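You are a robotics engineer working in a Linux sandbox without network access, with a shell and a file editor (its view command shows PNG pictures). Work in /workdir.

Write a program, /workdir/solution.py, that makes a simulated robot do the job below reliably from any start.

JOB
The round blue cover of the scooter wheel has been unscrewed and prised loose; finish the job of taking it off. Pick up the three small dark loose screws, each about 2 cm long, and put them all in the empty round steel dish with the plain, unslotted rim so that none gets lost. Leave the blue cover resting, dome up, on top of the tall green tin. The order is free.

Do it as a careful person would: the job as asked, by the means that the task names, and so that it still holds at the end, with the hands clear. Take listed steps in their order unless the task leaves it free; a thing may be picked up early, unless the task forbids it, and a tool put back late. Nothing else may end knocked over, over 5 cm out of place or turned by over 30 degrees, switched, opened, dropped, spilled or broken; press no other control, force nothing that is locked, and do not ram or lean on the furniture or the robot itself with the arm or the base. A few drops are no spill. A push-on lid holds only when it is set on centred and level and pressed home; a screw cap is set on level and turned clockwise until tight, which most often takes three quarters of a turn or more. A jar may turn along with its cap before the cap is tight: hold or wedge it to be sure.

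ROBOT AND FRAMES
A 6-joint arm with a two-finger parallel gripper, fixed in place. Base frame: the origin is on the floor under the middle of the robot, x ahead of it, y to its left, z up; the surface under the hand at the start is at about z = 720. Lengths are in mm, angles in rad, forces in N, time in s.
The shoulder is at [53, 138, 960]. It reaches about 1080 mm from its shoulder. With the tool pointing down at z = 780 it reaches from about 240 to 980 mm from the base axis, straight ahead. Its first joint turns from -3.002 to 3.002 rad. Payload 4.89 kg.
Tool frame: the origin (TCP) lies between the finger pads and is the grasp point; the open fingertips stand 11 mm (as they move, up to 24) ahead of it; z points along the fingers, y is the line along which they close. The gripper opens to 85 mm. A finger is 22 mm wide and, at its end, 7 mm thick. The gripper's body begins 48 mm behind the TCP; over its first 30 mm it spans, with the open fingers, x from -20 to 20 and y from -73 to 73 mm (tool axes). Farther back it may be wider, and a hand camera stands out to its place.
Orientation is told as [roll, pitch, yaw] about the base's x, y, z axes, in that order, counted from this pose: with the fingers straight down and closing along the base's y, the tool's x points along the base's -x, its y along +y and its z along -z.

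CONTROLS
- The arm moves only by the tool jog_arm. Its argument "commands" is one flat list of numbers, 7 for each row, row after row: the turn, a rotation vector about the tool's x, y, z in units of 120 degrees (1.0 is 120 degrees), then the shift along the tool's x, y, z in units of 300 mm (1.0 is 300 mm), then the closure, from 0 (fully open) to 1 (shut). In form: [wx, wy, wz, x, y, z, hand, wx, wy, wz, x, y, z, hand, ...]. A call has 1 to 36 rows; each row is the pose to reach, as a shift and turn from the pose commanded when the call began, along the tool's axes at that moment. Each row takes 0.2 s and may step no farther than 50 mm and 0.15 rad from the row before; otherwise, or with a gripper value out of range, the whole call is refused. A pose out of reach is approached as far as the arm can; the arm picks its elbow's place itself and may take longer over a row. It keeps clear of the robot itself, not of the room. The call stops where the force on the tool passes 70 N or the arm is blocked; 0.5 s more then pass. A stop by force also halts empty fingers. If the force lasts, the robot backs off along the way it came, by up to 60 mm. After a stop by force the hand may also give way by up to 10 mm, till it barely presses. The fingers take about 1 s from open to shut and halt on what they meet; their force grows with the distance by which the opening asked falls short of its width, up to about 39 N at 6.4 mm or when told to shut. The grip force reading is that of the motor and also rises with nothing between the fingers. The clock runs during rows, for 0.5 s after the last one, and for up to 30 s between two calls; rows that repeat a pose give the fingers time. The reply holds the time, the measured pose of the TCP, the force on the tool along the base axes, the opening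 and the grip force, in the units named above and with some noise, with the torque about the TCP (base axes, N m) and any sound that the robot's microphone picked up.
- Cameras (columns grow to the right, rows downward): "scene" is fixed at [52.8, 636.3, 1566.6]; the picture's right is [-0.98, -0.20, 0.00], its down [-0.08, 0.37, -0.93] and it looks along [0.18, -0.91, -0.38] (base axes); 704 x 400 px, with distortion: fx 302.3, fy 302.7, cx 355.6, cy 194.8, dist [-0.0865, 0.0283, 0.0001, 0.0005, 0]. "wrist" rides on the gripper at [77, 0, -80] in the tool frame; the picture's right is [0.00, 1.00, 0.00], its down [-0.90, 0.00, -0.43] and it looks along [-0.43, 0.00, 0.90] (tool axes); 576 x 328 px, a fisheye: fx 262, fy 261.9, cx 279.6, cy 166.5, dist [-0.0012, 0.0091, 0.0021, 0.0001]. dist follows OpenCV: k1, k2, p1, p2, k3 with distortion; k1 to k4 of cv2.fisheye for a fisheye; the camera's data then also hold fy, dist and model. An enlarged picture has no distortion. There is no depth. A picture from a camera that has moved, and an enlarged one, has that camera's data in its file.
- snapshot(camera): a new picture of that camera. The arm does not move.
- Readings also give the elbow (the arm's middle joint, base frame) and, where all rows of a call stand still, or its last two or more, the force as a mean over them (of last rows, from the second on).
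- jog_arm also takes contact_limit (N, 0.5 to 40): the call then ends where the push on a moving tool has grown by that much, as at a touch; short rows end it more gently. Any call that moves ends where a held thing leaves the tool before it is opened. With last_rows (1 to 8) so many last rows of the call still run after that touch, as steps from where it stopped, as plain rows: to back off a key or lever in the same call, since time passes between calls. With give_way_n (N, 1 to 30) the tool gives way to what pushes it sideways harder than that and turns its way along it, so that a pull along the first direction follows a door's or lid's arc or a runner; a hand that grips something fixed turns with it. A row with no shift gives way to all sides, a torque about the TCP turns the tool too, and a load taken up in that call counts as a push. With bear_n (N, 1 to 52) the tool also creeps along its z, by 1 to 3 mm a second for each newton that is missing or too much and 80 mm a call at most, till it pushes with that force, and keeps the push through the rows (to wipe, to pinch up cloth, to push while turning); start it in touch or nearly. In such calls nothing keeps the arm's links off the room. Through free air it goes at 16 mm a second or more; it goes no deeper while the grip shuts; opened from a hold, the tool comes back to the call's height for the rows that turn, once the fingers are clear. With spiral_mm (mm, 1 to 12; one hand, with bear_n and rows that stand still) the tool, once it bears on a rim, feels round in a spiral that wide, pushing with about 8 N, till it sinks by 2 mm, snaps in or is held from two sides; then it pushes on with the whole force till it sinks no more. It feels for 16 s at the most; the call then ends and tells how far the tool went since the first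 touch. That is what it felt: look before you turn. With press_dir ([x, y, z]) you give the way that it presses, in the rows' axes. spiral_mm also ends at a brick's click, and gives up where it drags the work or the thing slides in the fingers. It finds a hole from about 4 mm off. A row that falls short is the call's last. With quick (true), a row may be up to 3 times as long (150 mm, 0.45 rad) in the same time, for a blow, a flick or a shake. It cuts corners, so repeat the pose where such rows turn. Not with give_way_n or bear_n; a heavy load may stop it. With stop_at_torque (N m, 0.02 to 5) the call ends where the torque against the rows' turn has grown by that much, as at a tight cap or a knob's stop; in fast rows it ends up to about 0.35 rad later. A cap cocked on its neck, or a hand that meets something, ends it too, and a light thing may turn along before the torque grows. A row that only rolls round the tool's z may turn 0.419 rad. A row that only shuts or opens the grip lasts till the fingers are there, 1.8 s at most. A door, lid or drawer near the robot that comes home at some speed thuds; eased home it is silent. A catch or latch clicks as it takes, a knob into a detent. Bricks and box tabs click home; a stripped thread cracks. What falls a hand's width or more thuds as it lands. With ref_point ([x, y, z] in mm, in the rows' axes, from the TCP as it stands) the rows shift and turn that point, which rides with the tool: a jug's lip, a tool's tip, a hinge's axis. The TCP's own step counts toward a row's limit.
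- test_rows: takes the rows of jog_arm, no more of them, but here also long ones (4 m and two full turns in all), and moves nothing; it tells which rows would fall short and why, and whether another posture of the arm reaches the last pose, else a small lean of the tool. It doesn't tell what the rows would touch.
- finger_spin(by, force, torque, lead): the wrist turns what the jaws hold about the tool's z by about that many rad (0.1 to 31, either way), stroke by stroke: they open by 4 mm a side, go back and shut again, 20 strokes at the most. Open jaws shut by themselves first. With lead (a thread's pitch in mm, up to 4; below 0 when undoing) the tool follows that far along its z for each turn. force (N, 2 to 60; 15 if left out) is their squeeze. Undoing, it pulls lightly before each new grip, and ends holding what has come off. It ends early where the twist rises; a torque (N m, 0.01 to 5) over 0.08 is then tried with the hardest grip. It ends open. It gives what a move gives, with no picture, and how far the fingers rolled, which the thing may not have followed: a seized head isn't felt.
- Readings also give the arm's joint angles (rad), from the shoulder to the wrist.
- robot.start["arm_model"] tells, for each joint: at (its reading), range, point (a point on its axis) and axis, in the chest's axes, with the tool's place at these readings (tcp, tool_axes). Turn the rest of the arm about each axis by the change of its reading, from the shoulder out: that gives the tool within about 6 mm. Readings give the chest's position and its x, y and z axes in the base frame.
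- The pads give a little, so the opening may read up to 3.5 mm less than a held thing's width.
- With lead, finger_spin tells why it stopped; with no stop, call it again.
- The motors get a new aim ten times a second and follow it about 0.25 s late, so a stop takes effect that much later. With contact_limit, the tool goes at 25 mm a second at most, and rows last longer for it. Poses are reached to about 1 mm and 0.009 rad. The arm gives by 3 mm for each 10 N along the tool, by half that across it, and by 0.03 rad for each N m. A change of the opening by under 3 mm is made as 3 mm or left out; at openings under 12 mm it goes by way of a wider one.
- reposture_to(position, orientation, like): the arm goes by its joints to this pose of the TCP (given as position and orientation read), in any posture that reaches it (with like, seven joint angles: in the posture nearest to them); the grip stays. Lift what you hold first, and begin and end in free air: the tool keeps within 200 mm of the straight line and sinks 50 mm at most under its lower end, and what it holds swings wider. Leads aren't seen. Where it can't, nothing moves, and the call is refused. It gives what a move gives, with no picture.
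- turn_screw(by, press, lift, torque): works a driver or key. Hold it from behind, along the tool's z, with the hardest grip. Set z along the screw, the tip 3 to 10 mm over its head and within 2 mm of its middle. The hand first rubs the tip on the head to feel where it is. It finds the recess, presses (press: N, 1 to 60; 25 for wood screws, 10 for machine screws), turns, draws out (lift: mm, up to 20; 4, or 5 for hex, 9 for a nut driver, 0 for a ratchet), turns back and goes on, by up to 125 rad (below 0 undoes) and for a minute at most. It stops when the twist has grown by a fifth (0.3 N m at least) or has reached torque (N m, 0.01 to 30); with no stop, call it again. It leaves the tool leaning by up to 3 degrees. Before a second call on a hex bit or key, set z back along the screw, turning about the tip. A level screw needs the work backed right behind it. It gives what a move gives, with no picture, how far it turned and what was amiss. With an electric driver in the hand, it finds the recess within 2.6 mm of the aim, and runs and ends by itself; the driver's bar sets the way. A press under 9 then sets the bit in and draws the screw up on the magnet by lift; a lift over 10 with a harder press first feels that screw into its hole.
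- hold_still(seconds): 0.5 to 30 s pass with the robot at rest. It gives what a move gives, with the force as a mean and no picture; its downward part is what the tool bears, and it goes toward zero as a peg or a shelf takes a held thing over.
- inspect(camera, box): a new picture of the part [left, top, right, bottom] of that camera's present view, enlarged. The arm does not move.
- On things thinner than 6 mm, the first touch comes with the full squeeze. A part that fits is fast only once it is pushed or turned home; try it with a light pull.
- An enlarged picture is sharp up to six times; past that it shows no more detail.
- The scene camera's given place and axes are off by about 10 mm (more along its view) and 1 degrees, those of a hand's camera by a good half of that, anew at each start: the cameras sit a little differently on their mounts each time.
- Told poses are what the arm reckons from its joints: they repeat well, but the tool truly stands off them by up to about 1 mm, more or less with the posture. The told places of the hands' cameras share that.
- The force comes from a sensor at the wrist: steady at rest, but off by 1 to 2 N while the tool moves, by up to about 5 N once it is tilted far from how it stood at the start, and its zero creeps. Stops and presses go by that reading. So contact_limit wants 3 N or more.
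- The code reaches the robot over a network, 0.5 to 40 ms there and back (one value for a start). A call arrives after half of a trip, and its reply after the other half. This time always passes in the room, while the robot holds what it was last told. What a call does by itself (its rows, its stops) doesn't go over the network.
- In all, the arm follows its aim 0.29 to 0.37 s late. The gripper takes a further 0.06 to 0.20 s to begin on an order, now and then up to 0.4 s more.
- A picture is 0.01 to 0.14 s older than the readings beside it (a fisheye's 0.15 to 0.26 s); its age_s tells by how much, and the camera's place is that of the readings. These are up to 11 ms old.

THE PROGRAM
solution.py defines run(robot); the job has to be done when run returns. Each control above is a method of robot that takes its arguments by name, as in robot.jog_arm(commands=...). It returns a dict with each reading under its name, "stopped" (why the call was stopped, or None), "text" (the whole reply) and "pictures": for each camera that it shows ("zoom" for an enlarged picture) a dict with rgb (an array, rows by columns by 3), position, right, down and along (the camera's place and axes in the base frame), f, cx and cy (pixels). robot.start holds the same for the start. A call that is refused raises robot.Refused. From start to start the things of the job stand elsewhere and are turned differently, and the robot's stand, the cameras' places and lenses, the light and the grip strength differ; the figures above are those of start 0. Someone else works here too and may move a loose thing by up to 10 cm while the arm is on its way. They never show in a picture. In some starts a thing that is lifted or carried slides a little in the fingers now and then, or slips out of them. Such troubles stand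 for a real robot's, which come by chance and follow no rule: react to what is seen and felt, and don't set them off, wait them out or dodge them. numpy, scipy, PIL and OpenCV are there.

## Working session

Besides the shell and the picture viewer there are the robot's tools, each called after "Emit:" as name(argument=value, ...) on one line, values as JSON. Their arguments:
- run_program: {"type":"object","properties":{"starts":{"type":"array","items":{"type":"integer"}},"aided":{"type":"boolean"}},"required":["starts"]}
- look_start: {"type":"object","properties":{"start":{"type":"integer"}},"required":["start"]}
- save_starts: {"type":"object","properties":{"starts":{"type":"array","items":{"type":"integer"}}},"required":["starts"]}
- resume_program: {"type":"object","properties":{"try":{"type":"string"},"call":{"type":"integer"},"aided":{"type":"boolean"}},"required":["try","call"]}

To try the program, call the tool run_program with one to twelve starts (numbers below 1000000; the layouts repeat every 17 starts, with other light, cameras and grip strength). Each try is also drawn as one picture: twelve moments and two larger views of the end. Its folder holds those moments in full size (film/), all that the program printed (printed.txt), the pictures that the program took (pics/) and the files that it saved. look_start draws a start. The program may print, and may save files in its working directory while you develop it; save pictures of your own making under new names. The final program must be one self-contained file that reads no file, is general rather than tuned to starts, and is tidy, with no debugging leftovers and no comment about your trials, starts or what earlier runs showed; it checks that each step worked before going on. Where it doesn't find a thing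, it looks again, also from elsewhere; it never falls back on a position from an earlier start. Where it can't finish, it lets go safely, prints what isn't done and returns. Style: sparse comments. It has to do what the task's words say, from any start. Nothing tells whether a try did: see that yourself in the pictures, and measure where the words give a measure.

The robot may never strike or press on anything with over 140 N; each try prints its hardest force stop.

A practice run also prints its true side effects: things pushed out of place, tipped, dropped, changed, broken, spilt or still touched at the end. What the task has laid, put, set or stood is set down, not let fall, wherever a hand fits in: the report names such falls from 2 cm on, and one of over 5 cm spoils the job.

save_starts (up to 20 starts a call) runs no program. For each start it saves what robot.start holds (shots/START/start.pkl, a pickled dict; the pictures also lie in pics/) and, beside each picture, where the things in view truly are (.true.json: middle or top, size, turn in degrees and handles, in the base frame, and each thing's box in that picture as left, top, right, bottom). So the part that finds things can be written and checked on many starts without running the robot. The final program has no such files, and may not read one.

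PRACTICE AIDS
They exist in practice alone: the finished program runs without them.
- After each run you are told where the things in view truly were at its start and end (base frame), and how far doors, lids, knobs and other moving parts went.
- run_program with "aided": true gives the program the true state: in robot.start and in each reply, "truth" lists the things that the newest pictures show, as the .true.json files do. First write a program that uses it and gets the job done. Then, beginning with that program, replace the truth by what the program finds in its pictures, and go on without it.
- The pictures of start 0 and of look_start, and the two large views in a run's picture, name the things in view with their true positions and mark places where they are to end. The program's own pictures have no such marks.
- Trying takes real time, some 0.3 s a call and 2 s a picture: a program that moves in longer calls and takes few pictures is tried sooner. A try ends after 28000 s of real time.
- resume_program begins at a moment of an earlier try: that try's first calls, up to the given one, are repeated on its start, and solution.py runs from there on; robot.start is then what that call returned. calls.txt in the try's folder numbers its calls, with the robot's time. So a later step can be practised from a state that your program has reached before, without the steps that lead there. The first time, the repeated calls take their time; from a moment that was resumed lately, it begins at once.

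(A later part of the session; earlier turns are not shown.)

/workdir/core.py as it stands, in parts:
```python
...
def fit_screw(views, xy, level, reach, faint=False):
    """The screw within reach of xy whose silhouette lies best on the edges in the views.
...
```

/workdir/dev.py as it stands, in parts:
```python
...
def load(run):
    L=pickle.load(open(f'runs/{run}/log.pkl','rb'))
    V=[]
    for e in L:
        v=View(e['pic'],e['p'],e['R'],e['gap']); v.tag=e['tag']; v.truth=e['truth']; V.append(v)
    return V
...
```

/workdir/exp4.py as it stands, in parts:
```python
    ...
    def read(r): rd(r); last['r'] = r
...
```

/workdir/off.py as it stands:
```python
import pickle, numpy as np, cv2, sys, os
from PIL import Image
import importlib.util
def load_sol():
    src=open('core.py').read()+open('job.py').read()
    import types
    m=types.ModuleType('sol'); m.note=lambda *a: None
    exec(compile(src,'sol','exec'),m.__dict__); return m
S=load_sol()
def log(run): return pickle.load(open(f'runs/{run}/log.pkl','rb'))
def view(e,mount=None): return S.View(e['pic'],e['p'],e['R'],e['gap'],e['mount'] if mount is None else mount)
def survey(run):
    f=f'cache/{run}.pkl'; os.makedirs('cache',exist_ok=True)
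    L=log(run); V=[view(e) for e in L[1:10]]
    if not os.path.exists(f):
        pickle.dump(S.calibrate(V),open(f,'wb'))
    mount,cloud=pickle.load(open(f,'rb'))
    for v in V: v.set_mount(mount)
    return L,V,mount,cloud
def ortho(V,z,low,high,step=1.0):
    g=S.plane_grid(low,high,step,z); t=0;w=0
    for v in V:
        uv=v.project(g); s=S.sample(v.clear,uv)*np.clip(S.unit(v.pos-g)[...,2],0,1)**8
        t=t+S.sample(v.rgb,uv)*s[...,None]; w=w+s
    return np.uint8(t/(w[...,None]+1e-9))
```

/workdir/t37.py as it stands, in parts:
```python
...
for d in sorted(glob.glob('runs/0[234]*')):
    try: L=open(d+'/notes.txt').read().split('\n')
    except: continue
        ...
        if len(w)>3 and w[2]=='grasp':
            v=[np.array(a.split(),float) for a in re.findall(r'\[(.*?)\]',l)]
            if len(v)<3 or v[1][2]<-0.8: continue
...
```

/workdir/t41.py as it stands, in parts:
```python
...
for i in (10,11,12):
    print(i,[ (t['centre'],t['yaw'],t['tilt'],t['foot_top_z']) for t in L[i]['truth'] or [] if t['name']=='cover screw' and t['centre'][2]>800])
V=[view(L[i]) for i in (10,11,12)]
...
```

View /workdir/v/a.png

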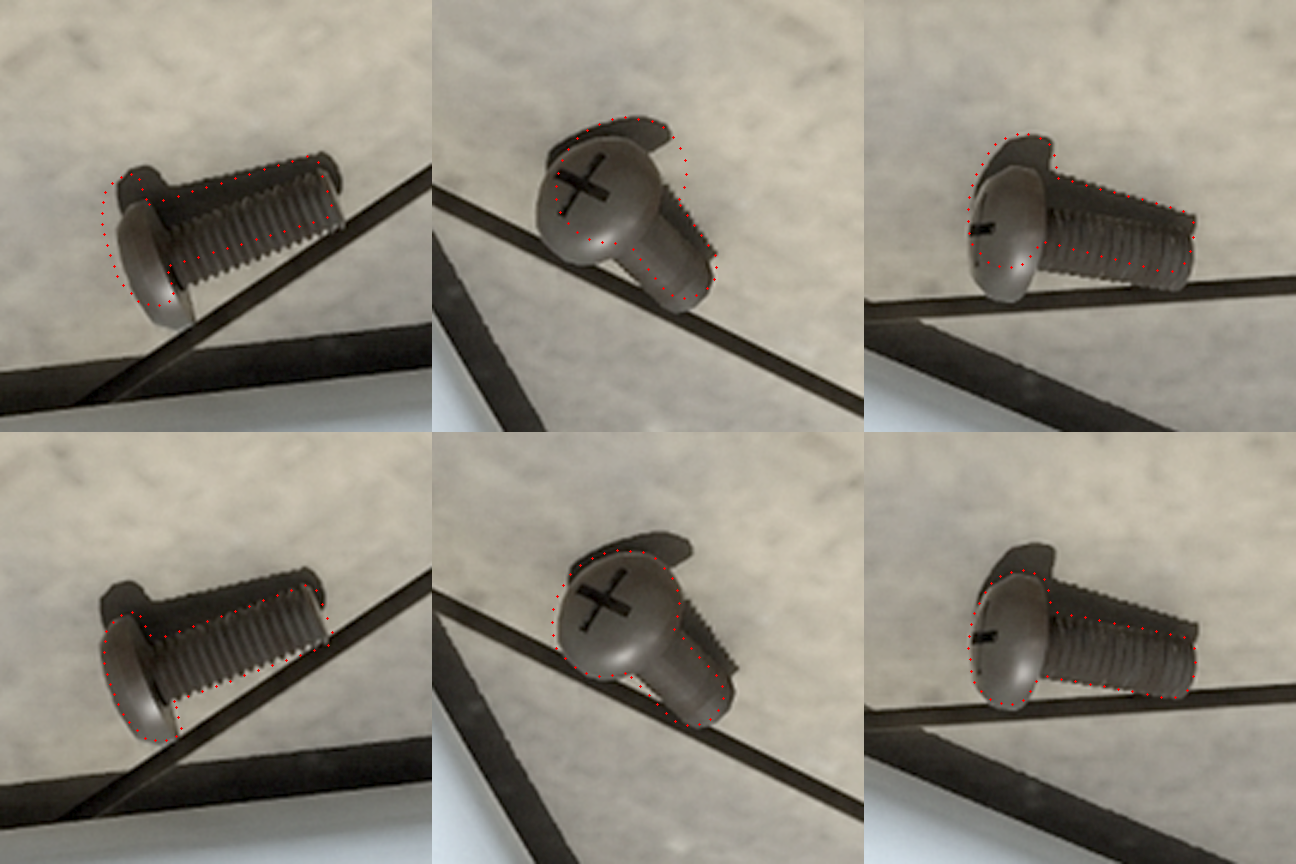

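```bash
cd /workdir && cat > t42.py <<'E'
from off import *
import glob,re
data=[]
for d in sorted(glob.glob('runs/0[1-5]*')):
    if int(d[5:8])<19 or not os.path.exists(d+'/notes.txt'): continue
    N=open(d+'/notes.txt').read().split('\n'); L=None; prev=0; board=None
    for i,l in enumerate(N):
        w=l.split()
        if len(w)<3: continue
        k=int(w[1][1:])
        if w[2]=='room':
            nums=re.sub(r'\[.*?\]','',l).split(); table,board=float(nums[3]),float(nums[4])
        if w[2]=='confirm':
            v=[np.array(a.split(),float) for a in re.findall(r'\[(.*?)\]',l)]
            if len(v)>=2 and len(v[0])==3 and v[0][2]>800:
                L=L or pickle.load(open(d+'/log.pkl','rb'))
                idx=[j for j in range(prev+1,k+1) if L[j]['pic'].get('model')!='fisheye']
                nxt=[]
                for m in N[i+1:]:
                    if ' confirm ' in m: break
                    nxt.append(m)
                closed=[m for m in nxt if ' closed ' in m]
                truth=[t for j in idx for t in (L[j]['truth'] or []) if t['name']=='cover screw' and np.hypot(*(np.array(t['centre'])[:2]-v[0][:2]))<12]
                if idx: data.append(dict(run=d[5:],k=k,xy=v[0][:2],level=board,views=[L[j] for j in idx],old=float(w[-1]),kind=w[-2],gap=float(closed[0].split()[-1]) if closed else None,truth=truth[0] if truth else None))
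        prev=k
for e in data:
    for v in e['views']: v['truth']=None
st=[e for e in data if e['kind']!='L' and e['old']>0.7]
keep=[e for e in data if not(e['kind']!='L' and e['old']>0.7)]+st[::4]
print(len(data),len(keep)); pickle.dump(keep,open('cache/close.pkl','wb'))
E
python3 t42.py; cat > t43.py <<'E'
from off import *
from multiprocessing import Pool
D=pickle.load(open('cache/close.pkl','rb'))
def f(i):
    e=D[i]; V=[view(v) for v in e['views']]
    return [(s.centre,s.axis,s.score) for s in (S.fit_screw(V,e['xy'],e['level'],8.0,fa) for fa in (False,True))]
if __name__=='__main__':
    cv2.setNumThreads(1)
    R=Pool(2).map(f,range(len(D))); pickle.dump(R,open('cache/close_fit.pkl','wb'))
    true=[i for i,e in enumerate(D) if e['truth'] or e['old']>0.58 or (e['gap'] or 0)>9]
    for name,sel in (('standing',[i for i in true if D[i]['kind']!='L']),('lying',[i for i in true if D[i]['kind']=='L']),('other',[i for i in range(len(D)) if i not in true])):
        a=np.array([[R[i][0][2],R[i][1][2],np.linalg.norm(R[i][0][0]-R[i][1][0])] for i in sel])
        print(name,len(sel)); print(np.percentile(a,[0,5,25,50,75,95,100],axis=0).T.round(2))
        if name=='lying':
            for i in sel:
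                if np.linalg.norm(R[i][0][0]-R[i][1][0])>1.0 or R[i][1][2]<0.64: print('  ',i,D[i]['run'],len(D[i]['views']),R[i][0][0].round(1),round(R[i][0][2],2),R[i][1][0].round(1),round(R[i][1][2],2),D[i]['gap'],D[i]['truth'] and D[i]['truth']['centre'])
        if name=='other':
            for i in sorted(sel,key=lambda i:-R[i][1][2])[:12]: print('  ',i,D[i]['run'],len(D[i]['views']),R[i][0][0].round(1),round(R[i][0][2],2),round(R[i][1][2],2))
E
time timeout 560 python3 t43.py
```

```text
503 278
standing 83
[[0.59 0.67 0.84 0.87 0.89 0.9  0.91]
 [0.61 0.69 0.87 0.9  0.91 0.93 0.94]
 [0.   0.   0.   0.   0.1  0.28 0.8 ]]
lying 25
[[0.5  0.61 0.69 0.74 0.75 0.77 0.78]
 [0.59 0.69 0.74 0.76 0.77 0.8  0.81]
 [0.   0.   0.   0.2  0.28 1.21 2.82]]
   185 040_start226 2 [920.1  25.4 854. ] 0.6 [921.4  25.1 854. ] 0.73 11.6 [921.0, 25.0, 855.0]
   200 049_start770107 3 [1046.2  -52.8  854.7] 0.5 [1049.   -53.1  854.7] 0.59 None [1049.0, -52.0, 855.0]
other 170
[[ 0.19  0.28  0.34  0.36  0.39  0.5   0.52]
 [ 0.23  0.29  0.36  0.38  0.44  0.56  0.59]
 [ 0.    0.    0.2   0.76  2.89  6.13 16.41]]
   175 040_start208 3 [ 906.2 -317.   854.1] 0.52 0.59
   91 035_start208 3 [ 906.4 -316.6  854.6] 0.52 0.59
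   54 024_start68 3 [ 905.6 -316.   854.5] 0.5 0.58
   120 036_start208 3 [ 906.4 -316.9  854.6] 0.52 0.57
   177 040_start208 3 [ 906.5 -316.8  854.1] 0.52 0.57
   23 023_start68 3 [ 905.8 -316.   854.8] 0.51 0.57
   45 023_start85 3 [ 905.9 -315.8  855.2] 0.49 0.57
   68 024_start85 3 [ 906.  -316.   854.4] 0.5 0.57
   117 036_start208 3 [ 906.4 -316.8  854.6] 0.52 0.56
   94 035_start208 3 [ 906.1 -316.8  854.6] 0.5 0.56
   34 023_start83 3 [ 905.6 -266.2  854.7] 0.47 0.55
   19 022_start83 3 [ 905.4 -266.4  854.5] 0.49 0.55
real	1m11.791s
user	2m9.420s
sys	0m8.981s
```

```bash
cd /workdir && ls && cat job.py
```

```text
build.sh
cache
core.py
core_v1.py
core_v3.py
core_v4.py
core_v5.py
core_v6.py
dev.py
exp1.py
exp2.py
exp3.py
exp4.py
final.sh
final_v1.py
final_v2.py
final_v3.py
foot.py
foot_drop.py
foot_near.py
foot_resume.py
foot_stop.py
job.py
job_v1.py
job_v3.py
job_v4.py
job_v5.py
job_v6.py
job_v7.py
lib0.py
mont.py
mpics.py
off.py
pics
pics.py
pseq.py
rp.py
runs
shots
show.py
solution.py
start0
summ.py
t1.py
t10.py
t11.py
t12.py
t13.py
t14.py
t15.py
t16.py
t17.py
t18.py
t19.py
t2.py
t20.py
t21.py
t22.py
t23.py
t24.py
t25.py
t26.py
t27.py
t28.py
t29.py
t3.py
t30.py
t31.py
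t32.py
t33.py
t34.py
t35.py
t36.py
t37.py
t38.py
t39.py
t4.py
t40.py
t41.py
t42.py
t43.py
t5.py
t6.py
t7.py
t8.py
t9.py
v
vis.py


# ---------------------------------------------------------------- the job

class Bench:
    """What is known of the workplace, and safe ways through it."""

    def __init__(self, arm):
        self.arm = arm
        self.room = self.dish = self.cover = self.tin = None
        self.screws = []

    def survey(self):
        """Look over the bench, calibrate the hand camera and find the things of the job."""
        arm, views = self.arm, []
        arm.move([arm.p[0], arm.p[1], max(arm.p[2], 1100)], DOWN)
        for shift in ((0, 0, 0), (-35, 45, 0), (30, -50, 20)):
            for tcp, (yaw, pitch, roll) in SURVEY:
                arm.move(np.add(tcp, shift), turn(yaw * UP) @ Rot.from_euler('xy', [roll, pitch]).as_matrix() @ DOWN)
                views.append(arm.look())
            try:
                arm.mount, cloud = calibrate(views)
                room = self.room = Room(views, cloud)
                break
            except Trouble:
                continue
        else:
            raise Trouble('the bench could not be made out')
        note('room', arm.mount, room.table, room.board, room.wheel, room.front, len(cloud))
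        self.dish = find_dish(views, room.table, WORK_LOW, WORK_HIGH)
        self.cover = find_cover(views, room.table + WHEEL_HEIGHT)
        self.tin = find_tin(views, room.table)
        for centre, radius in ((self.dish, 90), (self.tin, 100), (self.cover and self.cover.centre, 150)):
            if centre is not None:
                room.forget(centre, radius)
        return views

    def obstacles(self, *more, over=0.0, cover=True, dish=True):
        clouds = [self.room.things[self.room.things[:, 2] > over], self.room.tyre, *more]
        if dish and self.dish is not None:
            clouds.append(solid(densely(DISH, 6.0), self.dish, n=120))
        if self.tin is not None:
            clouds.append(solid(densely(TIN + ((0, TIN[1][1]),), 10.0), self.tin))
        if cover and self.cover is not None:
            clouds.append(self.cover.points())
        return Obstacles(*clouds)

    def within_reach(self, p, R):
        """The point, drawn toward the robot as far as the arm needs."""
        pulled = (p - pull * outward(p) for pull in range(0, 300, 20))
        return next((q for q in pulled if self.arm.solve(q, R) is not None), p)

    def travel(self, p, R, *avoid):
        """Go to a pose, rising over what stands in between and feeling the way where it is tight. True on arrival."""
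        arm, obstacles = self.arm, self.obstacles(*avoid, *[screw.points() for screw in self.screws])
        gap = max(arm.gap, arm.asked_gap)
        needed = min(24.0, obstacles.clearance([arm.pose, (p, R)], gap) - 1)
        routes = []
        for rise in (None, 0, 40, 80, 130, 180):
            route = [(p, R)]
            if rise is not None:
                z = max(arm.p[2], p[2]) + rise
                route = [(self.within_reach(q - (z - q[2]) * S[:, 2], S), S) for q, S in (arm.pose, (p, R))] + route
            rooms = [obstacles.clearance(between(a, b, 25), gap) for a, b in zip([arm.pose] + route, route)]
            routes.append((min(*rooms, needed), route, rooms))
            if routes[-1][0] >= needed:
                break
        _, route, rooms = max(routes, key=lambda entry: entry[0])
        for (q, S), room in zip(route, rooms):
            if q is p or min(np.linalg.norm(q - arm.p), np.linalg.norm(q - p)) > 2:
                note('tight', q, room) if room < 18 else None
                arrived = arm.move(q, S, touch=12.0 if room < 18 else None)
                if arm.stopped:
                    return False
        return arrived

    def aim_at(self, spot, distance, swing, lean):
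        """Bring the camera about that far from the spot, facing it; swing walks round it."""
        arm, obstacles = self.arm, self.obstacles()
        eye, along = arm.view.tool.T @ (arm.view.pos - arm.view.tcp), arm.view.tool.T @ arm.view.axes[:, 2]
        heading = np.arctan2(spot[1], spot[0]) + swing
        options = itertools.product((0.0, 0.2, -0.2, 0.4, 0.6), (0, 50, 100, 170, 250))
        for more, farther in sorted(options, key=lambda option: 300 * abs(option[0]) + option[1]):
            R = hand_down(heading, lean + more, toward(heading))
            p = spot - R @ (eye + along * (distance + farther))
            if obstacles.clearance([(p, R)], arm.asked_gap) > 55 and arm.solve(p, R) is not None:
                return self.travel(p, R)
        return False

    def views_of(self, spot, distance, stands):
        return [self.arm.look() for stand in stands if self.aim_at(spot, distance, *stand)]

    def spots(self, near=None):
        """Places to look at that cover the bench, beginning with a likely one."""
        spots = plane_grid((560, -780), (900, 300), 250.0, self.room.table).reshape(-1, 3)
        spots = sorted(spots, key=lambda spot: apart(spot, self.arm.p if near is None else near))
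        return spots if near is None else [np.r_[near[:2], self.room.table]] + spots


class ScrewTask:
    """Put the loose screws into the dish."""

    def __init__(self, bench):
        self.bench, self.arm, self.room = bench, bench.arm, bench.room
        self.in_dish, self.doubtful, self.misses, self.leads = [], [], [], []
        self.carried = self.stored = 0
        self.dish_shifted = False

    def run(self, views):
        arm = self.arm
        self.list_screws(views, self.room.board, WORK_LOW, WORK_HIGH, 0.5)
        if self.bench.dish is None:
            self.view_dish()
        for _ in range(15):
            arm.grip(FULL_GAP)
            screw, views = self.next_screw()
            held = self.pick(screw, views)
            if held is None:
                self.leads.append(screw.centre)
                continue
            try:
                delivered = self.deliver(held)
            finally:
                if arm.holding():
                    self.put_back(screw, held)
            place, self.carried, self.stored = arm.p, self.carried + 1, self.stored + delivered
            arm.grip(FULL_GAP)
            before = len(self.in_dish)
            self.view_dish()
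            self.stored = max(self.stored, len(self.in_dish))
            note('stored', self.stored, len(self.in_dish))
            if min(self.carried, len(self.in_dish)) >= SCREW_COUNT:
                return
            if len(self.in_dish) <= before:
                self.leads.append(place)

    def list_screws(self, views, level, low, high, least):
        """Note the screws outside the dish that the views suggest on a level."""
        dish, surface = self.bench.dish, cKDTree(self.room.surfaces[level][:, :2])

        def wanted(xy):
            outside = dish is None or level > dish[2] or apart(xy, dish) > DISH[1][0] + 5
            new = all(other.level != level or apart(xy, other.centre) > 10 for other in self.doubtful)
            return outside and new and np.hypot(*xy) < 1150 and surface.query(xy)[0] < 150

        low, high = np.maximum(low, surface.mins - 80), np.minimum(high, surface.maxes + 80)
        found = find_screws(views, level, low, high, wanted, least) if views and all(high > low) else []
        self.bench.screws = sorted(found[:SCREW_COUNT], key=lambda screw: len(self.missed_at(screw)))

    def missed_at(self, screw):
        return [R for centre, R in self.misses if apart(centre, screw.centre) < 15]

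    def search_spots(self):
        """Where a screw was last in the hand, then the board, then the bench."""
        board, edge, leads = self.room.surfaces[self.room.board], self.room.edge, self.leads[::-1][:3]
        spots = [np.r_[lead[:2], self.room.board] for lead in leads[:1] if lead[0] > edge - 20]
        spots += [np.r_[lead[:2], self.room.table] for lead in leads if lead[0] < edge + 20]
        spots += [np.array([edge + 80, y, self.room.board]) for y in np.percentile(board[:, 1], [80, 35])]
        return spots + self.bench.spots(self.bench.dish)

    def refit(self, screw, views, reach):
        return fit_screw(views, screw.centre, screw.level, reach, faint=screw.level == self.room.table)

    def look_closely(self, screw):
        """The screw as enlarged views from different sides show it, and those views."""
        views = []
        for stands in (FRONT_STANDS, TOP_STANDS) if screw.level == self.room.board else (TOP_STANDS, FRONT_STANDS):
            views += [self.arm.zoom(screw.centre, 60) for stand in stands
                      if self.bench.aim_at(screw.centre, 270.0, *stand)]
            seen = self.refit(screw, views, 8.0)
            if not 0.3 < seen.score < SURE_SCORE:
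                break
        note('confirm', screw.centre, screw.score, seen.centre, 'LSI'[round(seen.axis[2])], seen.score)
        return seen, views

    def next_screw(self):
        """A screw outside the dish with close views of it; the search widens until one is found."""
        bench = self.bench
        for spot in [None] + self.search_spots():
            if spot is not None:
                on_board = spot[2] == self.room.board
                views = bench.views_of(spot, 300.0, FRONT_STANDS + ((0.0, 0.15),) if on_board else TOP_STANDS)
                self.list_screws(views, spot[2], spot[:2] - 230, spot[:2] + 230, 0.45 if on_board else 0.36)
            while bench.screws:
                screw, views = self.look_closely(bench.screws.pop(0))
                fallen = screw.level == self.room.table and any(apart(screw.centre, p) < 150 for p in self.leads)
                if screw.score > (LIKELY_SCORE if fallen else SURE_SCORE):
                    return screw, views
                if screw.score > 0.3:
                    self.doubtful.append(screw)
        # A fallen screw may be hidden under the dish's rim.
        if self.leads and self.shift_dish(bench.dish + (100, 0, 0)):
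            return self.next_screw()
        raise Trouble('no other loose screw was found')

    def shift_dish(self, place):
        """Make room by moving the dish a little way off a place, once at most. True if it moved."""
        if self.dish_shifted:
            return False
        self.dish_shifted = True
        self.view_dish()
        home = self.bench.dish
        for way in sorted(map(toward, np.arange(16) * np.pi / 8), key=lambda way: way @ (place - home))[:7]:
            self.slide_dish(way)
            if apart(self.bench.dish, home) > 6:
                self.doubtful, self.misses = [], []
                self.leads.append(home - DISH[1][0] * way)
                return True
        return False

    def slide_dish(self, way):
        """Draw the dish along with the shut fingers inside its wall, if there is room that way."""
        bench, arm, dish = self.bench, self.arm, self.bench.dish
        goal, R = dish + DISH_SHIFT * way, hand_down(np.arctan2(dish[1], dish[0]))
        wall = dish + (DISH[1][1] + 8 + finger_reach(0)) * UP + (66 - (fingertips(0) @ R.T @ way).max()) * way
        inside, end = wall - 5 * way, wall + DISH_SHIFT * way
        others = bench.obstacles(over=dish[2] + 50, dish=False)
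        if (goal[0] < self.room.front + DISH[0][0] or others.distance(solid(DISH, goal)) < 8
                or others.clearance([(inside, R), (end, R)], 0) < 12
                or any(apart(screw.centre, inside) < 20 for screw in self.in_dish)):
            return
        arm.grip(0.0)
        if bench.travel(inside + 110 * UP, R) and self.dish_in_place():
            if arm.move(inside + 35 * UP, R, 25.0) and arm.move(inside, R, 6.0, touch=4.0):
                arm.move(end, R, 6.0, touch=15.0)
                note('shifted', arm.p - wall, arm.force)
                arm.move(arm.p - 5 * way, R, 15.0)
            arm.move(arm.p + 110 * UP, R, 20.0)
        arm.grip(FULL_GAP)
        self.view_dish()

    def plan_grasp(self, screw, clutter):
        """The hand's turn that takes the screw most surely, or None."""
        tall = self.bench.obstacles(over=screw.level + 36)
        low = Obstacles(clutter, [screw.centre - 100 * UP])
        radial, missed = np.arctan2(screw.centre[1], screw.centre[0]), self.missed_at(screw)
        if screw.standing:
            yaws = [(radial + d, 0.0) for d in np.arange(-8, 9) * np.pi / 16]
        else:
            square_on = radial + (screw.heading - radial + np.pi / 2) % np.pi - np.pi / 2
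            skew_costs = (0, 3, 8, 20, 22, 16, 12, 16, 22, 20, 8, 3)
            yaws = [(square_on + k * np.pi / 12, skew_costs[k % 12]) for k in range(-15, 16)]
        leans = list(itertools.product((0.06, 0.12, 0.24, 0.38, 0.55, 0.72, 0.9), np.arange(12) * np.pi / 6))
        options = []
        for (yaw, cost), (lean, way) in itertools.product(yaws, [(0.0, 0.0)] + leans):
            R = hand_down(yaw, lean, toward(yaw + way))
            p, gap, bite = screw.grasp(R)
            if abs(yaw - radial) < 2.6 and bite > 2 and tall.clearance([(p, R)], gap) > 2:
                poses = between((p - HOVER * R[:, 2], R), (p, R), 8)
                room = tall.clearance(poses, gap)
                cost += 15 * lean + 25 * abs(R[2, 1]) + 1.5 * abs(yaw - radial) - 4 * min(bite, 5)
                cost += 18 * sum(Rot.from_matrix(R.T @ S).magnitude() < 0.4 for S in missed)
                cost -= np.interp(room, (2, 8, 22), (-20, 8, 22))
                cost -= np.interp(low.clearance(poses, gap), (-3, 2, 10), (-22, 0, 6))
                options += [(cost, p, R)] if room > 2 + 7 * lean else []
        for _, p, R in sorted(options, key=lambda option: option[0]):
            postures = (self.arm.solve(q, R) for q in (p + 10 * outward(p), p - HOVER * R[:, 2]))
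            if all(q is not None and tall.distance(self.arm.links(q)) > LINK_RADIUS for q in postures):
                note('grasp', p, R[:, 2], R[:, 1], screw.grasp(R)[1:], tall.clearance([(p, R)], 28), low.clearance([(p, R)], 28))
                return R
        return None

    def pick(self, screw, views):
        """Take the screw and lift it; its points in the tool frame, or None."""
        arm, clutter, tries = self.arm, clutter_round(screw, views), len(self.missed_at(screw))
        R = self.plan_grasp(screw, clutter) if tries < 5 else None
        if R is None:
            note('no grasp', screw.centre, tries)
            self.doubtful.append(screw)
            if screw.level == self.room.table and apart(screw.centre, self.bench.dish) < 170:
< truncated lines 360-398 >
...    for swing in (0.0, -0.9, 0.9):
            bench.aim_at(dish + 20 * UP, 330.0, swing, -0.1)
            found = find_screws([arm.zoom(dish + 20 * UP, 85)], dish[2] + DISH[1][1], dish[:2] - radius,
                                dish[:2] + radius, lambda xy: apart(xy, dish) < radius, 0.55, 9.0)
            found = [screw for screw in found if apart(screw.centre, dish) < DISH[1][0]]
            self.in_dish = max(self.in_dish, found, key=len)
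            if len(self.in_dish) >= min(self.carried, SCREW_COUNT):
                return

    @staticmethod
    def release_pose(held, R, spot):
        """The TCP at which the held screw, or else a fingertip, is just over the spot."""
        lowest = (np.vstack([held, fingertips(np.ptp(held[:, 1]) + 12)]) @ R.T)[:, 2].min()
        return np.r_[(spot - R @ held.mean(0))[:2], spot[2] + 0.7 - lowest]

    def plan_release(self, held, blocked):
        """The pose that sets the held screw on a free part of the dish's floor."""
        floor, gap = self.bench.dish + DISH[1][1] * UP, np.ptp(held[:, 1]) + 12
        obstacles = self.bench.obstacles(*[screw.points() for screw in self.in_dish])
        shifts = [np.zeros(3)] + [r * toward(a) for r in (15, 30) for a in np.arange(10) * np.pi / 5]
        options = []
        for shift, yaw, lean in itertools.product(shifts, (0.0, -0.6, 0.6), (0.0, 0.2, 0.4)):
            R = hand_down(np.arctan2(floor[1], floor[0]) + yaw, lean, outward(floor))
            p = self.release_pose(held, R, floor + shift)
            room = obstacles.clearance(between((p - 110 * R[:, 2], R), (p, R), 8), gap)
            cost = 15 * lean + 2 * abs(yaw) - 0.02 * np.linalg.norm(shift) - min(room, 14)
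            options.append((cost + 20 * sum(apart(p, q) < 14 for q in blocked), p, R))
        for _, p, R in sorted(options, key=lambda option: option[0]):
            if self.arm.solve(p, R) is not None:
                note('release', p, R[:, 2], obstacles.clearance([(p, R)], gap))
                return p, R
        raise Trouble('the dish is out of reach')

    def dish_in_place(self):
        dish = self.bench.dish
        seen = find_dish([self.arm.look()], dish[2], dish[:2] - 30, dish[:2] + 30, 0.28)
        return seen is not None and apart(seen, dish) < 8

    def deliver(self, held):
        """Set the held screw down in the dish. False if it left the fingers before that."""
        arm, blocked = self.arm, []
        for _ in range(5):
            p, R = self.plan_release(held, blocked)
            above, released = p - 110 * R[:, 2], False
            if self.bench.travel(above, R):
                if arm.move(p - 45 * R[:, 2], R, 25.0) and self.dish_in_place() and arm.move(p - 18 * R[:, 2], R, 15.0):
                    arm.move(p, R, 6.0, touch=4.0)
                    released = arm.holding() and np.linalg.norm(arm.p - p) < 13
                    blocked.append(p)
                note('set down', released, arm.p - p, arm.gap)
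                if released:
                    arm.grip(arm.gap + 12)
                arm.move(above, R, 20.0)
            if arm.holding():
                self.view_dish()
            if not arm.holding():
                return released
        raise Trouble('the screw could not be set down in the dish')

    def put_back(self, screw, held):
        arm, R = self.arm, self.misses[-1][1]
        p = self.release_pose(held, R, np.r_[screw.centre[:2], screw.level])
        self.bench.travel(p - HOVER * R[:, 2], R)
        arm.move(p, R, 6.0, touch=4.0)
        arm.grip(arm.gap + 12)
        arm.move(p - HOVER * R[:, 2], R, 15.0)


class CoverTask:
    """Take the cover by its rim with a level hand and rest it on the tin."""

    def __init__(self, bench):
        self.bench, self.arm, self.room = bench, bench.arm, bench.room
        self.seat_height = self.room.table + TIN[1][1] - SEAT_DEPTH
        self.upright = self.arm.q
        self.placed = False

    def run(self):
        arm, bench = self.arm, self.bench
        for _ in range(6):
            self.locate()
            if self.is_seated():
                return
            heading = self.pinch()
            if heading is None:
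                continue
            home = arm.pose
            try:
                self.carry_to_tin(heading)
            finally:
                if arm.holding():
                    self.put_back(home)
            self.look_after_carry()
        if bench.cover is not None and bench.tin is not None:
            self.is_seated()

    def is_seated(self):
        """Note whether the cover rests on the tin; True if it is also well centred."""
        cover, tin = self.bench.cover, self.bench.tin
        note('result', cover.centre - tin, cover.centre[2] - self.seat_height, cover.tilt)
        off = apart(cover.centre, tin)
        self.placed = off < 45 and abs(cover.centre[2] - self.seat_height) < 12 and cover.tilt < 0.17
        return self.placed and off < 18

    def locate(self):
        """Look from above for whichever of the cover and the tin is not known."""
        bench, table = self.bench, self.room.table
        for spot in bench.spots(self.room.wheel - (0, 200, 0)):
            if bench.cover is None or bench.tin is None:
                self.turn_hand_down()
                views = bench.views_of(spot + 100 * UP, 400.0, ((-0.6, 0.0), (0.0, 0.0), (0.6, 0.0)))
                bench.cover = bench.cover or find_cover(views, table + WHEEL_HEIGHT)
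                bench.tin = find_tin(views, table) if bench.tin is None else bench.tin
        if bench.cover is None or bench.tin is None:
            raise Trouble('the cover or the green tin was not found')

    def turn_hand_down(self):
        arm = self.arm
        if arm.q[5] < 0:
            arm.move(np.r_[arm.p[:2], max(arm.p[2], 1060)])
            if not any(arm.reposture(np.array(p, float), DOWN, self.upright) for p in TURNING_PLACES):
                raise Trouble('the hand cannot be turned down')

    def turn_hand_level(self, centre):
        """Go to where the level hand overlooks the cover, with the wrist flipped. The heading it faces."""
        arm, obstacles, headings = self.arm, self.bench.obstacles(), []
        for heading in np.arange(-1.7, 1.2, 0.1):
            pose = self.overlook(centre, heading, 85), hand_level(heading)
            if self.side_posture(*pose) is not None and obstacles.clearance([pose], FULL_GAP) > 5:
                headings.append(heading)
        for heading in sorted(headings, key=lambda h: abs(h - np.median(headings))):
            p, R = self.overlook(centre, heading, max(190, 1020 - centre[2])), hand_level(heading)
            q = self.side_posture(p, R)
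            if arm.q[5] < 0:
                arrived = arm.follow([(np.r_[arm.p[:2], max(arm.p[2], 980)], arm.R), (p, R)])
            else:
                arrived = q is not None and any(self.bench.travel(np.array(start), DOWN) and arm.reposture(p, R, q)
                                                for start in TURNING_PLACES)
            if arrived:
                return heading
        raise Trouble('the hand cannot be turned level at the cover')

    def side_posture(self, p, R, margin=0.08):
        """Joint angles for the pose with the wrist flipped, or None."""
        q = self.arm.solve(p, R, SIDE_POSTURE, margin)
        return q if q is not None and q[5] < -0.35 else None

    @staticmethod
    def overlook(centre, heading, height):
        return centre - 185 * toward(heading) + height * UP

    def view_from_side(self, centre, heading, heights):
        views = []
        for height in heights:
            self.arm.move(self.overlook(centre, heading, height), hand_level(heading))
            views.append(self.arm.look())
        return views

    def pinch_headings(self, cover):
        """Headings from which the rim can be pinched, those with most room under it first."""
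        top = plane_grid((self.room.front, cover.centre[1] - 450), cover.centre + 450, 8.0, self.room.table)
        obstacles, options = self.bench.obstacles(top.reshape(-1, 3), cover=False), []
        for heading in np.arange(-1.7, 1.2, 0.05):
            p, R = cover.pinch(heading)
            before = p - 0.85 * RIM_APPROACH * R[:, 2]
            room = obstacles.clearance(between((before, R), (p, R), 5), PINCH_GAP)
            q = self.side_posture(before, R, 0.06)
            if room > -2 and q is not None and self.arm.solve(p, R, q) is not None:
                options.append((min(room, 10) - 60 * max(q[3] - 2.68, 0) - abs(q[3] - 2.5), heading))
        note('headings', sorted(options, reverse=True)[:4])
        return [heading for _, heading in sorted(options, reverse=True)]

    def pinch(self):
        """Take the cover by its rim. The heading it is held from, or None."""
        arm, bench = self.arm, self.bench
        centre = bench.cover.centre
        if not self.pinch_headings(bench.cover):
            raise Trouble('no part of the rim of the cover can be reached')
        heading = self.turn_hand_level(centre)
        arm.grip(FULL_GAP)
        cover = bench.cover = find_cover(self.view_from_side(centre, heading, (170, 85)), centre[2], centre)
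        if cover is None or apart(cover.centre, centre) > 25:
            return None
        for heading in self.pinch_headings(cover)[:12]:
            p, R = cover.pinch(heading)
            p, before = p + 1.5 * UP, p + 1.5 * UP - 0.85 * RIM_APPROACH * R[:, 2]
            if arm.can_pass((before + 45 * UP, R), (before, R), (p, R)):
                break
        else:
            raise Trouble('the arm cannot pass to the rim of the cover')
        arm.grip(PINCH_GAP)
        arm.move(before + 45 * UP, R, 25.0)
        if arm.move(before, R, 15.0, touch=10.0):
            arm.move(p, R, 8.0, touch=6.0)
        note('at rim', heading, arm.p - p)
        if np.linalg.norm(arm.p - p) < 9:
            arm.grip(0.0)
            note('pinched', arm.gap)
            if arm.holding() and arm.gap < 10:
                return heading
        self.let_go(PINCH_GAP)
        return None

    def let_go(self, gap):
        arm = self.arm
        arm.grip(gap)
        arm.move(arm.p - RIM_APPROACH * arm.R[:, 2], step=12.0)
        arm.move(arm.p + 70 * UP, step=25.0)

    def seat_heading(self, heading):
        """The heading, near the given one, that leaves the hand most room at the tin."""
        seat = Cover(np.r_[self.bench.tin[:2], self.seat_height])
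        obstacles, options = Obstacles(self.room.things, self.room.tyre), []
        for h in np.arange(-1.5, 0.3, 0.1):
            p, R = seat.pinch(h)
            clear = p - RIM_APPROACH * R[:, 2]
            if all(self.side_posture(q, R, 0.15) is not None for q in (p + CARRY_HEIGHT * UP, clear)):
                room = obstacles.clearance(between((clear, R), (p, R), 3), RELEASE_GAP)
                options.append((min(room, 40) - 10 * abs(h - heading), h))
        return max(options)[1] if options else heading

    def carry_to_tin(self, heading):
        """Carry the pinched cover over and set it down on the tin, unless it leaves the fingers."""
        arm, bench = self.arm, self.bench
        p, R = Cover(np.zeros(3)).pinch(heading)
        centre, normal = R.T @ -p, R.T @ UP
        heading = self.seat_heading(heading)

        def over(xy, height):
            """The hand's pose with the cover level and its middle that high over its seat."""
            R = hand_level(heading)
            R = turn(np.cross(R @ normal, UP)) @ R
            return np.r_[xy[:2], self.seat_height + height] - R @ centre, R

        def carry(*poses, step=20.0, touch=None):
            arm.follow(list(poses), step, touch)
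            return arm.holding()

        def look():
            """A new view, which also tells how the cover now sits in the fingers."""
            nonlocal centre, normal
            cover = fit_held_cover(arm.look(), Cover(arm.p + arm.R @ centre, arm.R @ normal))
            note('held', cover.centre, cover.normal, arm.gap)
            centre, normal = arm.R.T @ (cover.centre - arm.p), arm.R.T @ cover.normal
            return arm.view

        lifted, goal = (arm.p + 50 * UP, arm.R), over(bench.tin, CARRY_HEIGHT)
        p, R = between(lifted, goal, 4)[0]
        if not carry((arm.p + 8 * UP, arm.R), lifted, (np.r_[p[:2], goal[0][2]], R), goal, step=35.0):
            return
        for shift in ((0, 0, 0), (0, 130, 0), (-110, -60, 0), (90, -90, 0)):
            for _ in range(3):
                p, R = over(bench.tin + shift, CARRY_HEIGHT)
                if apart(p, arm.p) > 4 and not carry((p, R)):
                    return
                tin = find_tin([look()], self.room.table, bench.tin)
                if tin is None:
                    break
                moved, shift = apart(tin, bench.tin + shift) > 6, np.zeros(3)
                bench.tin = tin if moved else (tin + bench.tin) / 2
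                if not moved:
                    if carry(over(bench.tin, 18), step=20.0):
                        carry(over(bench.tin, -1.5), step=5.0, touch=5.0)
                        note('seated', arm.p + arm.R @ centre, arm.gap)
                        self.let_go(RELEASE_GAP)
                    return
        bench.tin = None

    def put_back(self, home):
        arm, (p, R) = self.arm, home
        height = self.seat_height + CARRY_HEIGHT + 10
        arm.follow([(np.r_[arm.p[:2], height], arm.R), (np.r_[p[:2], height], R), (p + 20 * UP, R)], 20.0)
        arm.move(p, R, 5.0, 6.0)
        self.let_go(PINCH_GAP)

    def look_after_carry(self):
        """See where the cover is now, from where the hand let go of it or lost it."""
        arm, bench = self.arm, self.bench
        heading, seated = np.arctan2(arm.R[1, 2], arm.R[0, 2]), arm.asked_gap > 0
        centre = arm.p + (PINCH_RADIUS + RIM_APPROACH) * toward(heading) - 70 * UP
        arm.grip(FULL_GAP)
        views = self.view_from_side(centre, heading, (70, 150))
        bench.cover = find_cover(views, centre[2] if seated else self.room.table + WHEEL_HEIGHT / 2, centre)
        tin = find_tin(views, self.room.table, bench.tin)
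        bench.tin = bench.tin if tin is None else tin


def run(robot):
    bench = Bench(Arm(robot))
    try:
        views = bench.survey()
    except (Trouble, robot.Refused) as trouble:
        print(f'Nothing is done: {trouble}.')
        return
    screws, cover = ScrewTask(bench), CoverTask(bench)
    for step in (lambda: screws.run(views), cover.run):
        try:
            step()
        except (Trouble, robot.Refused) as trouble:
            print(f'Gave up a step: {trouble}.')
    if screws.stored < SCREW_COUNT:
        print(f'Not done: only {screws.stored} of {SCREW_COUNT} screws are in the dish.')
    if not cover.placed:
        print('Not done: the cover is not resting on the green tin.')
    if screws.stored >= SCREW_COUNT and cover.placed:
        print('Done: the screws are in the dish and the cover rests on the tin.')
```

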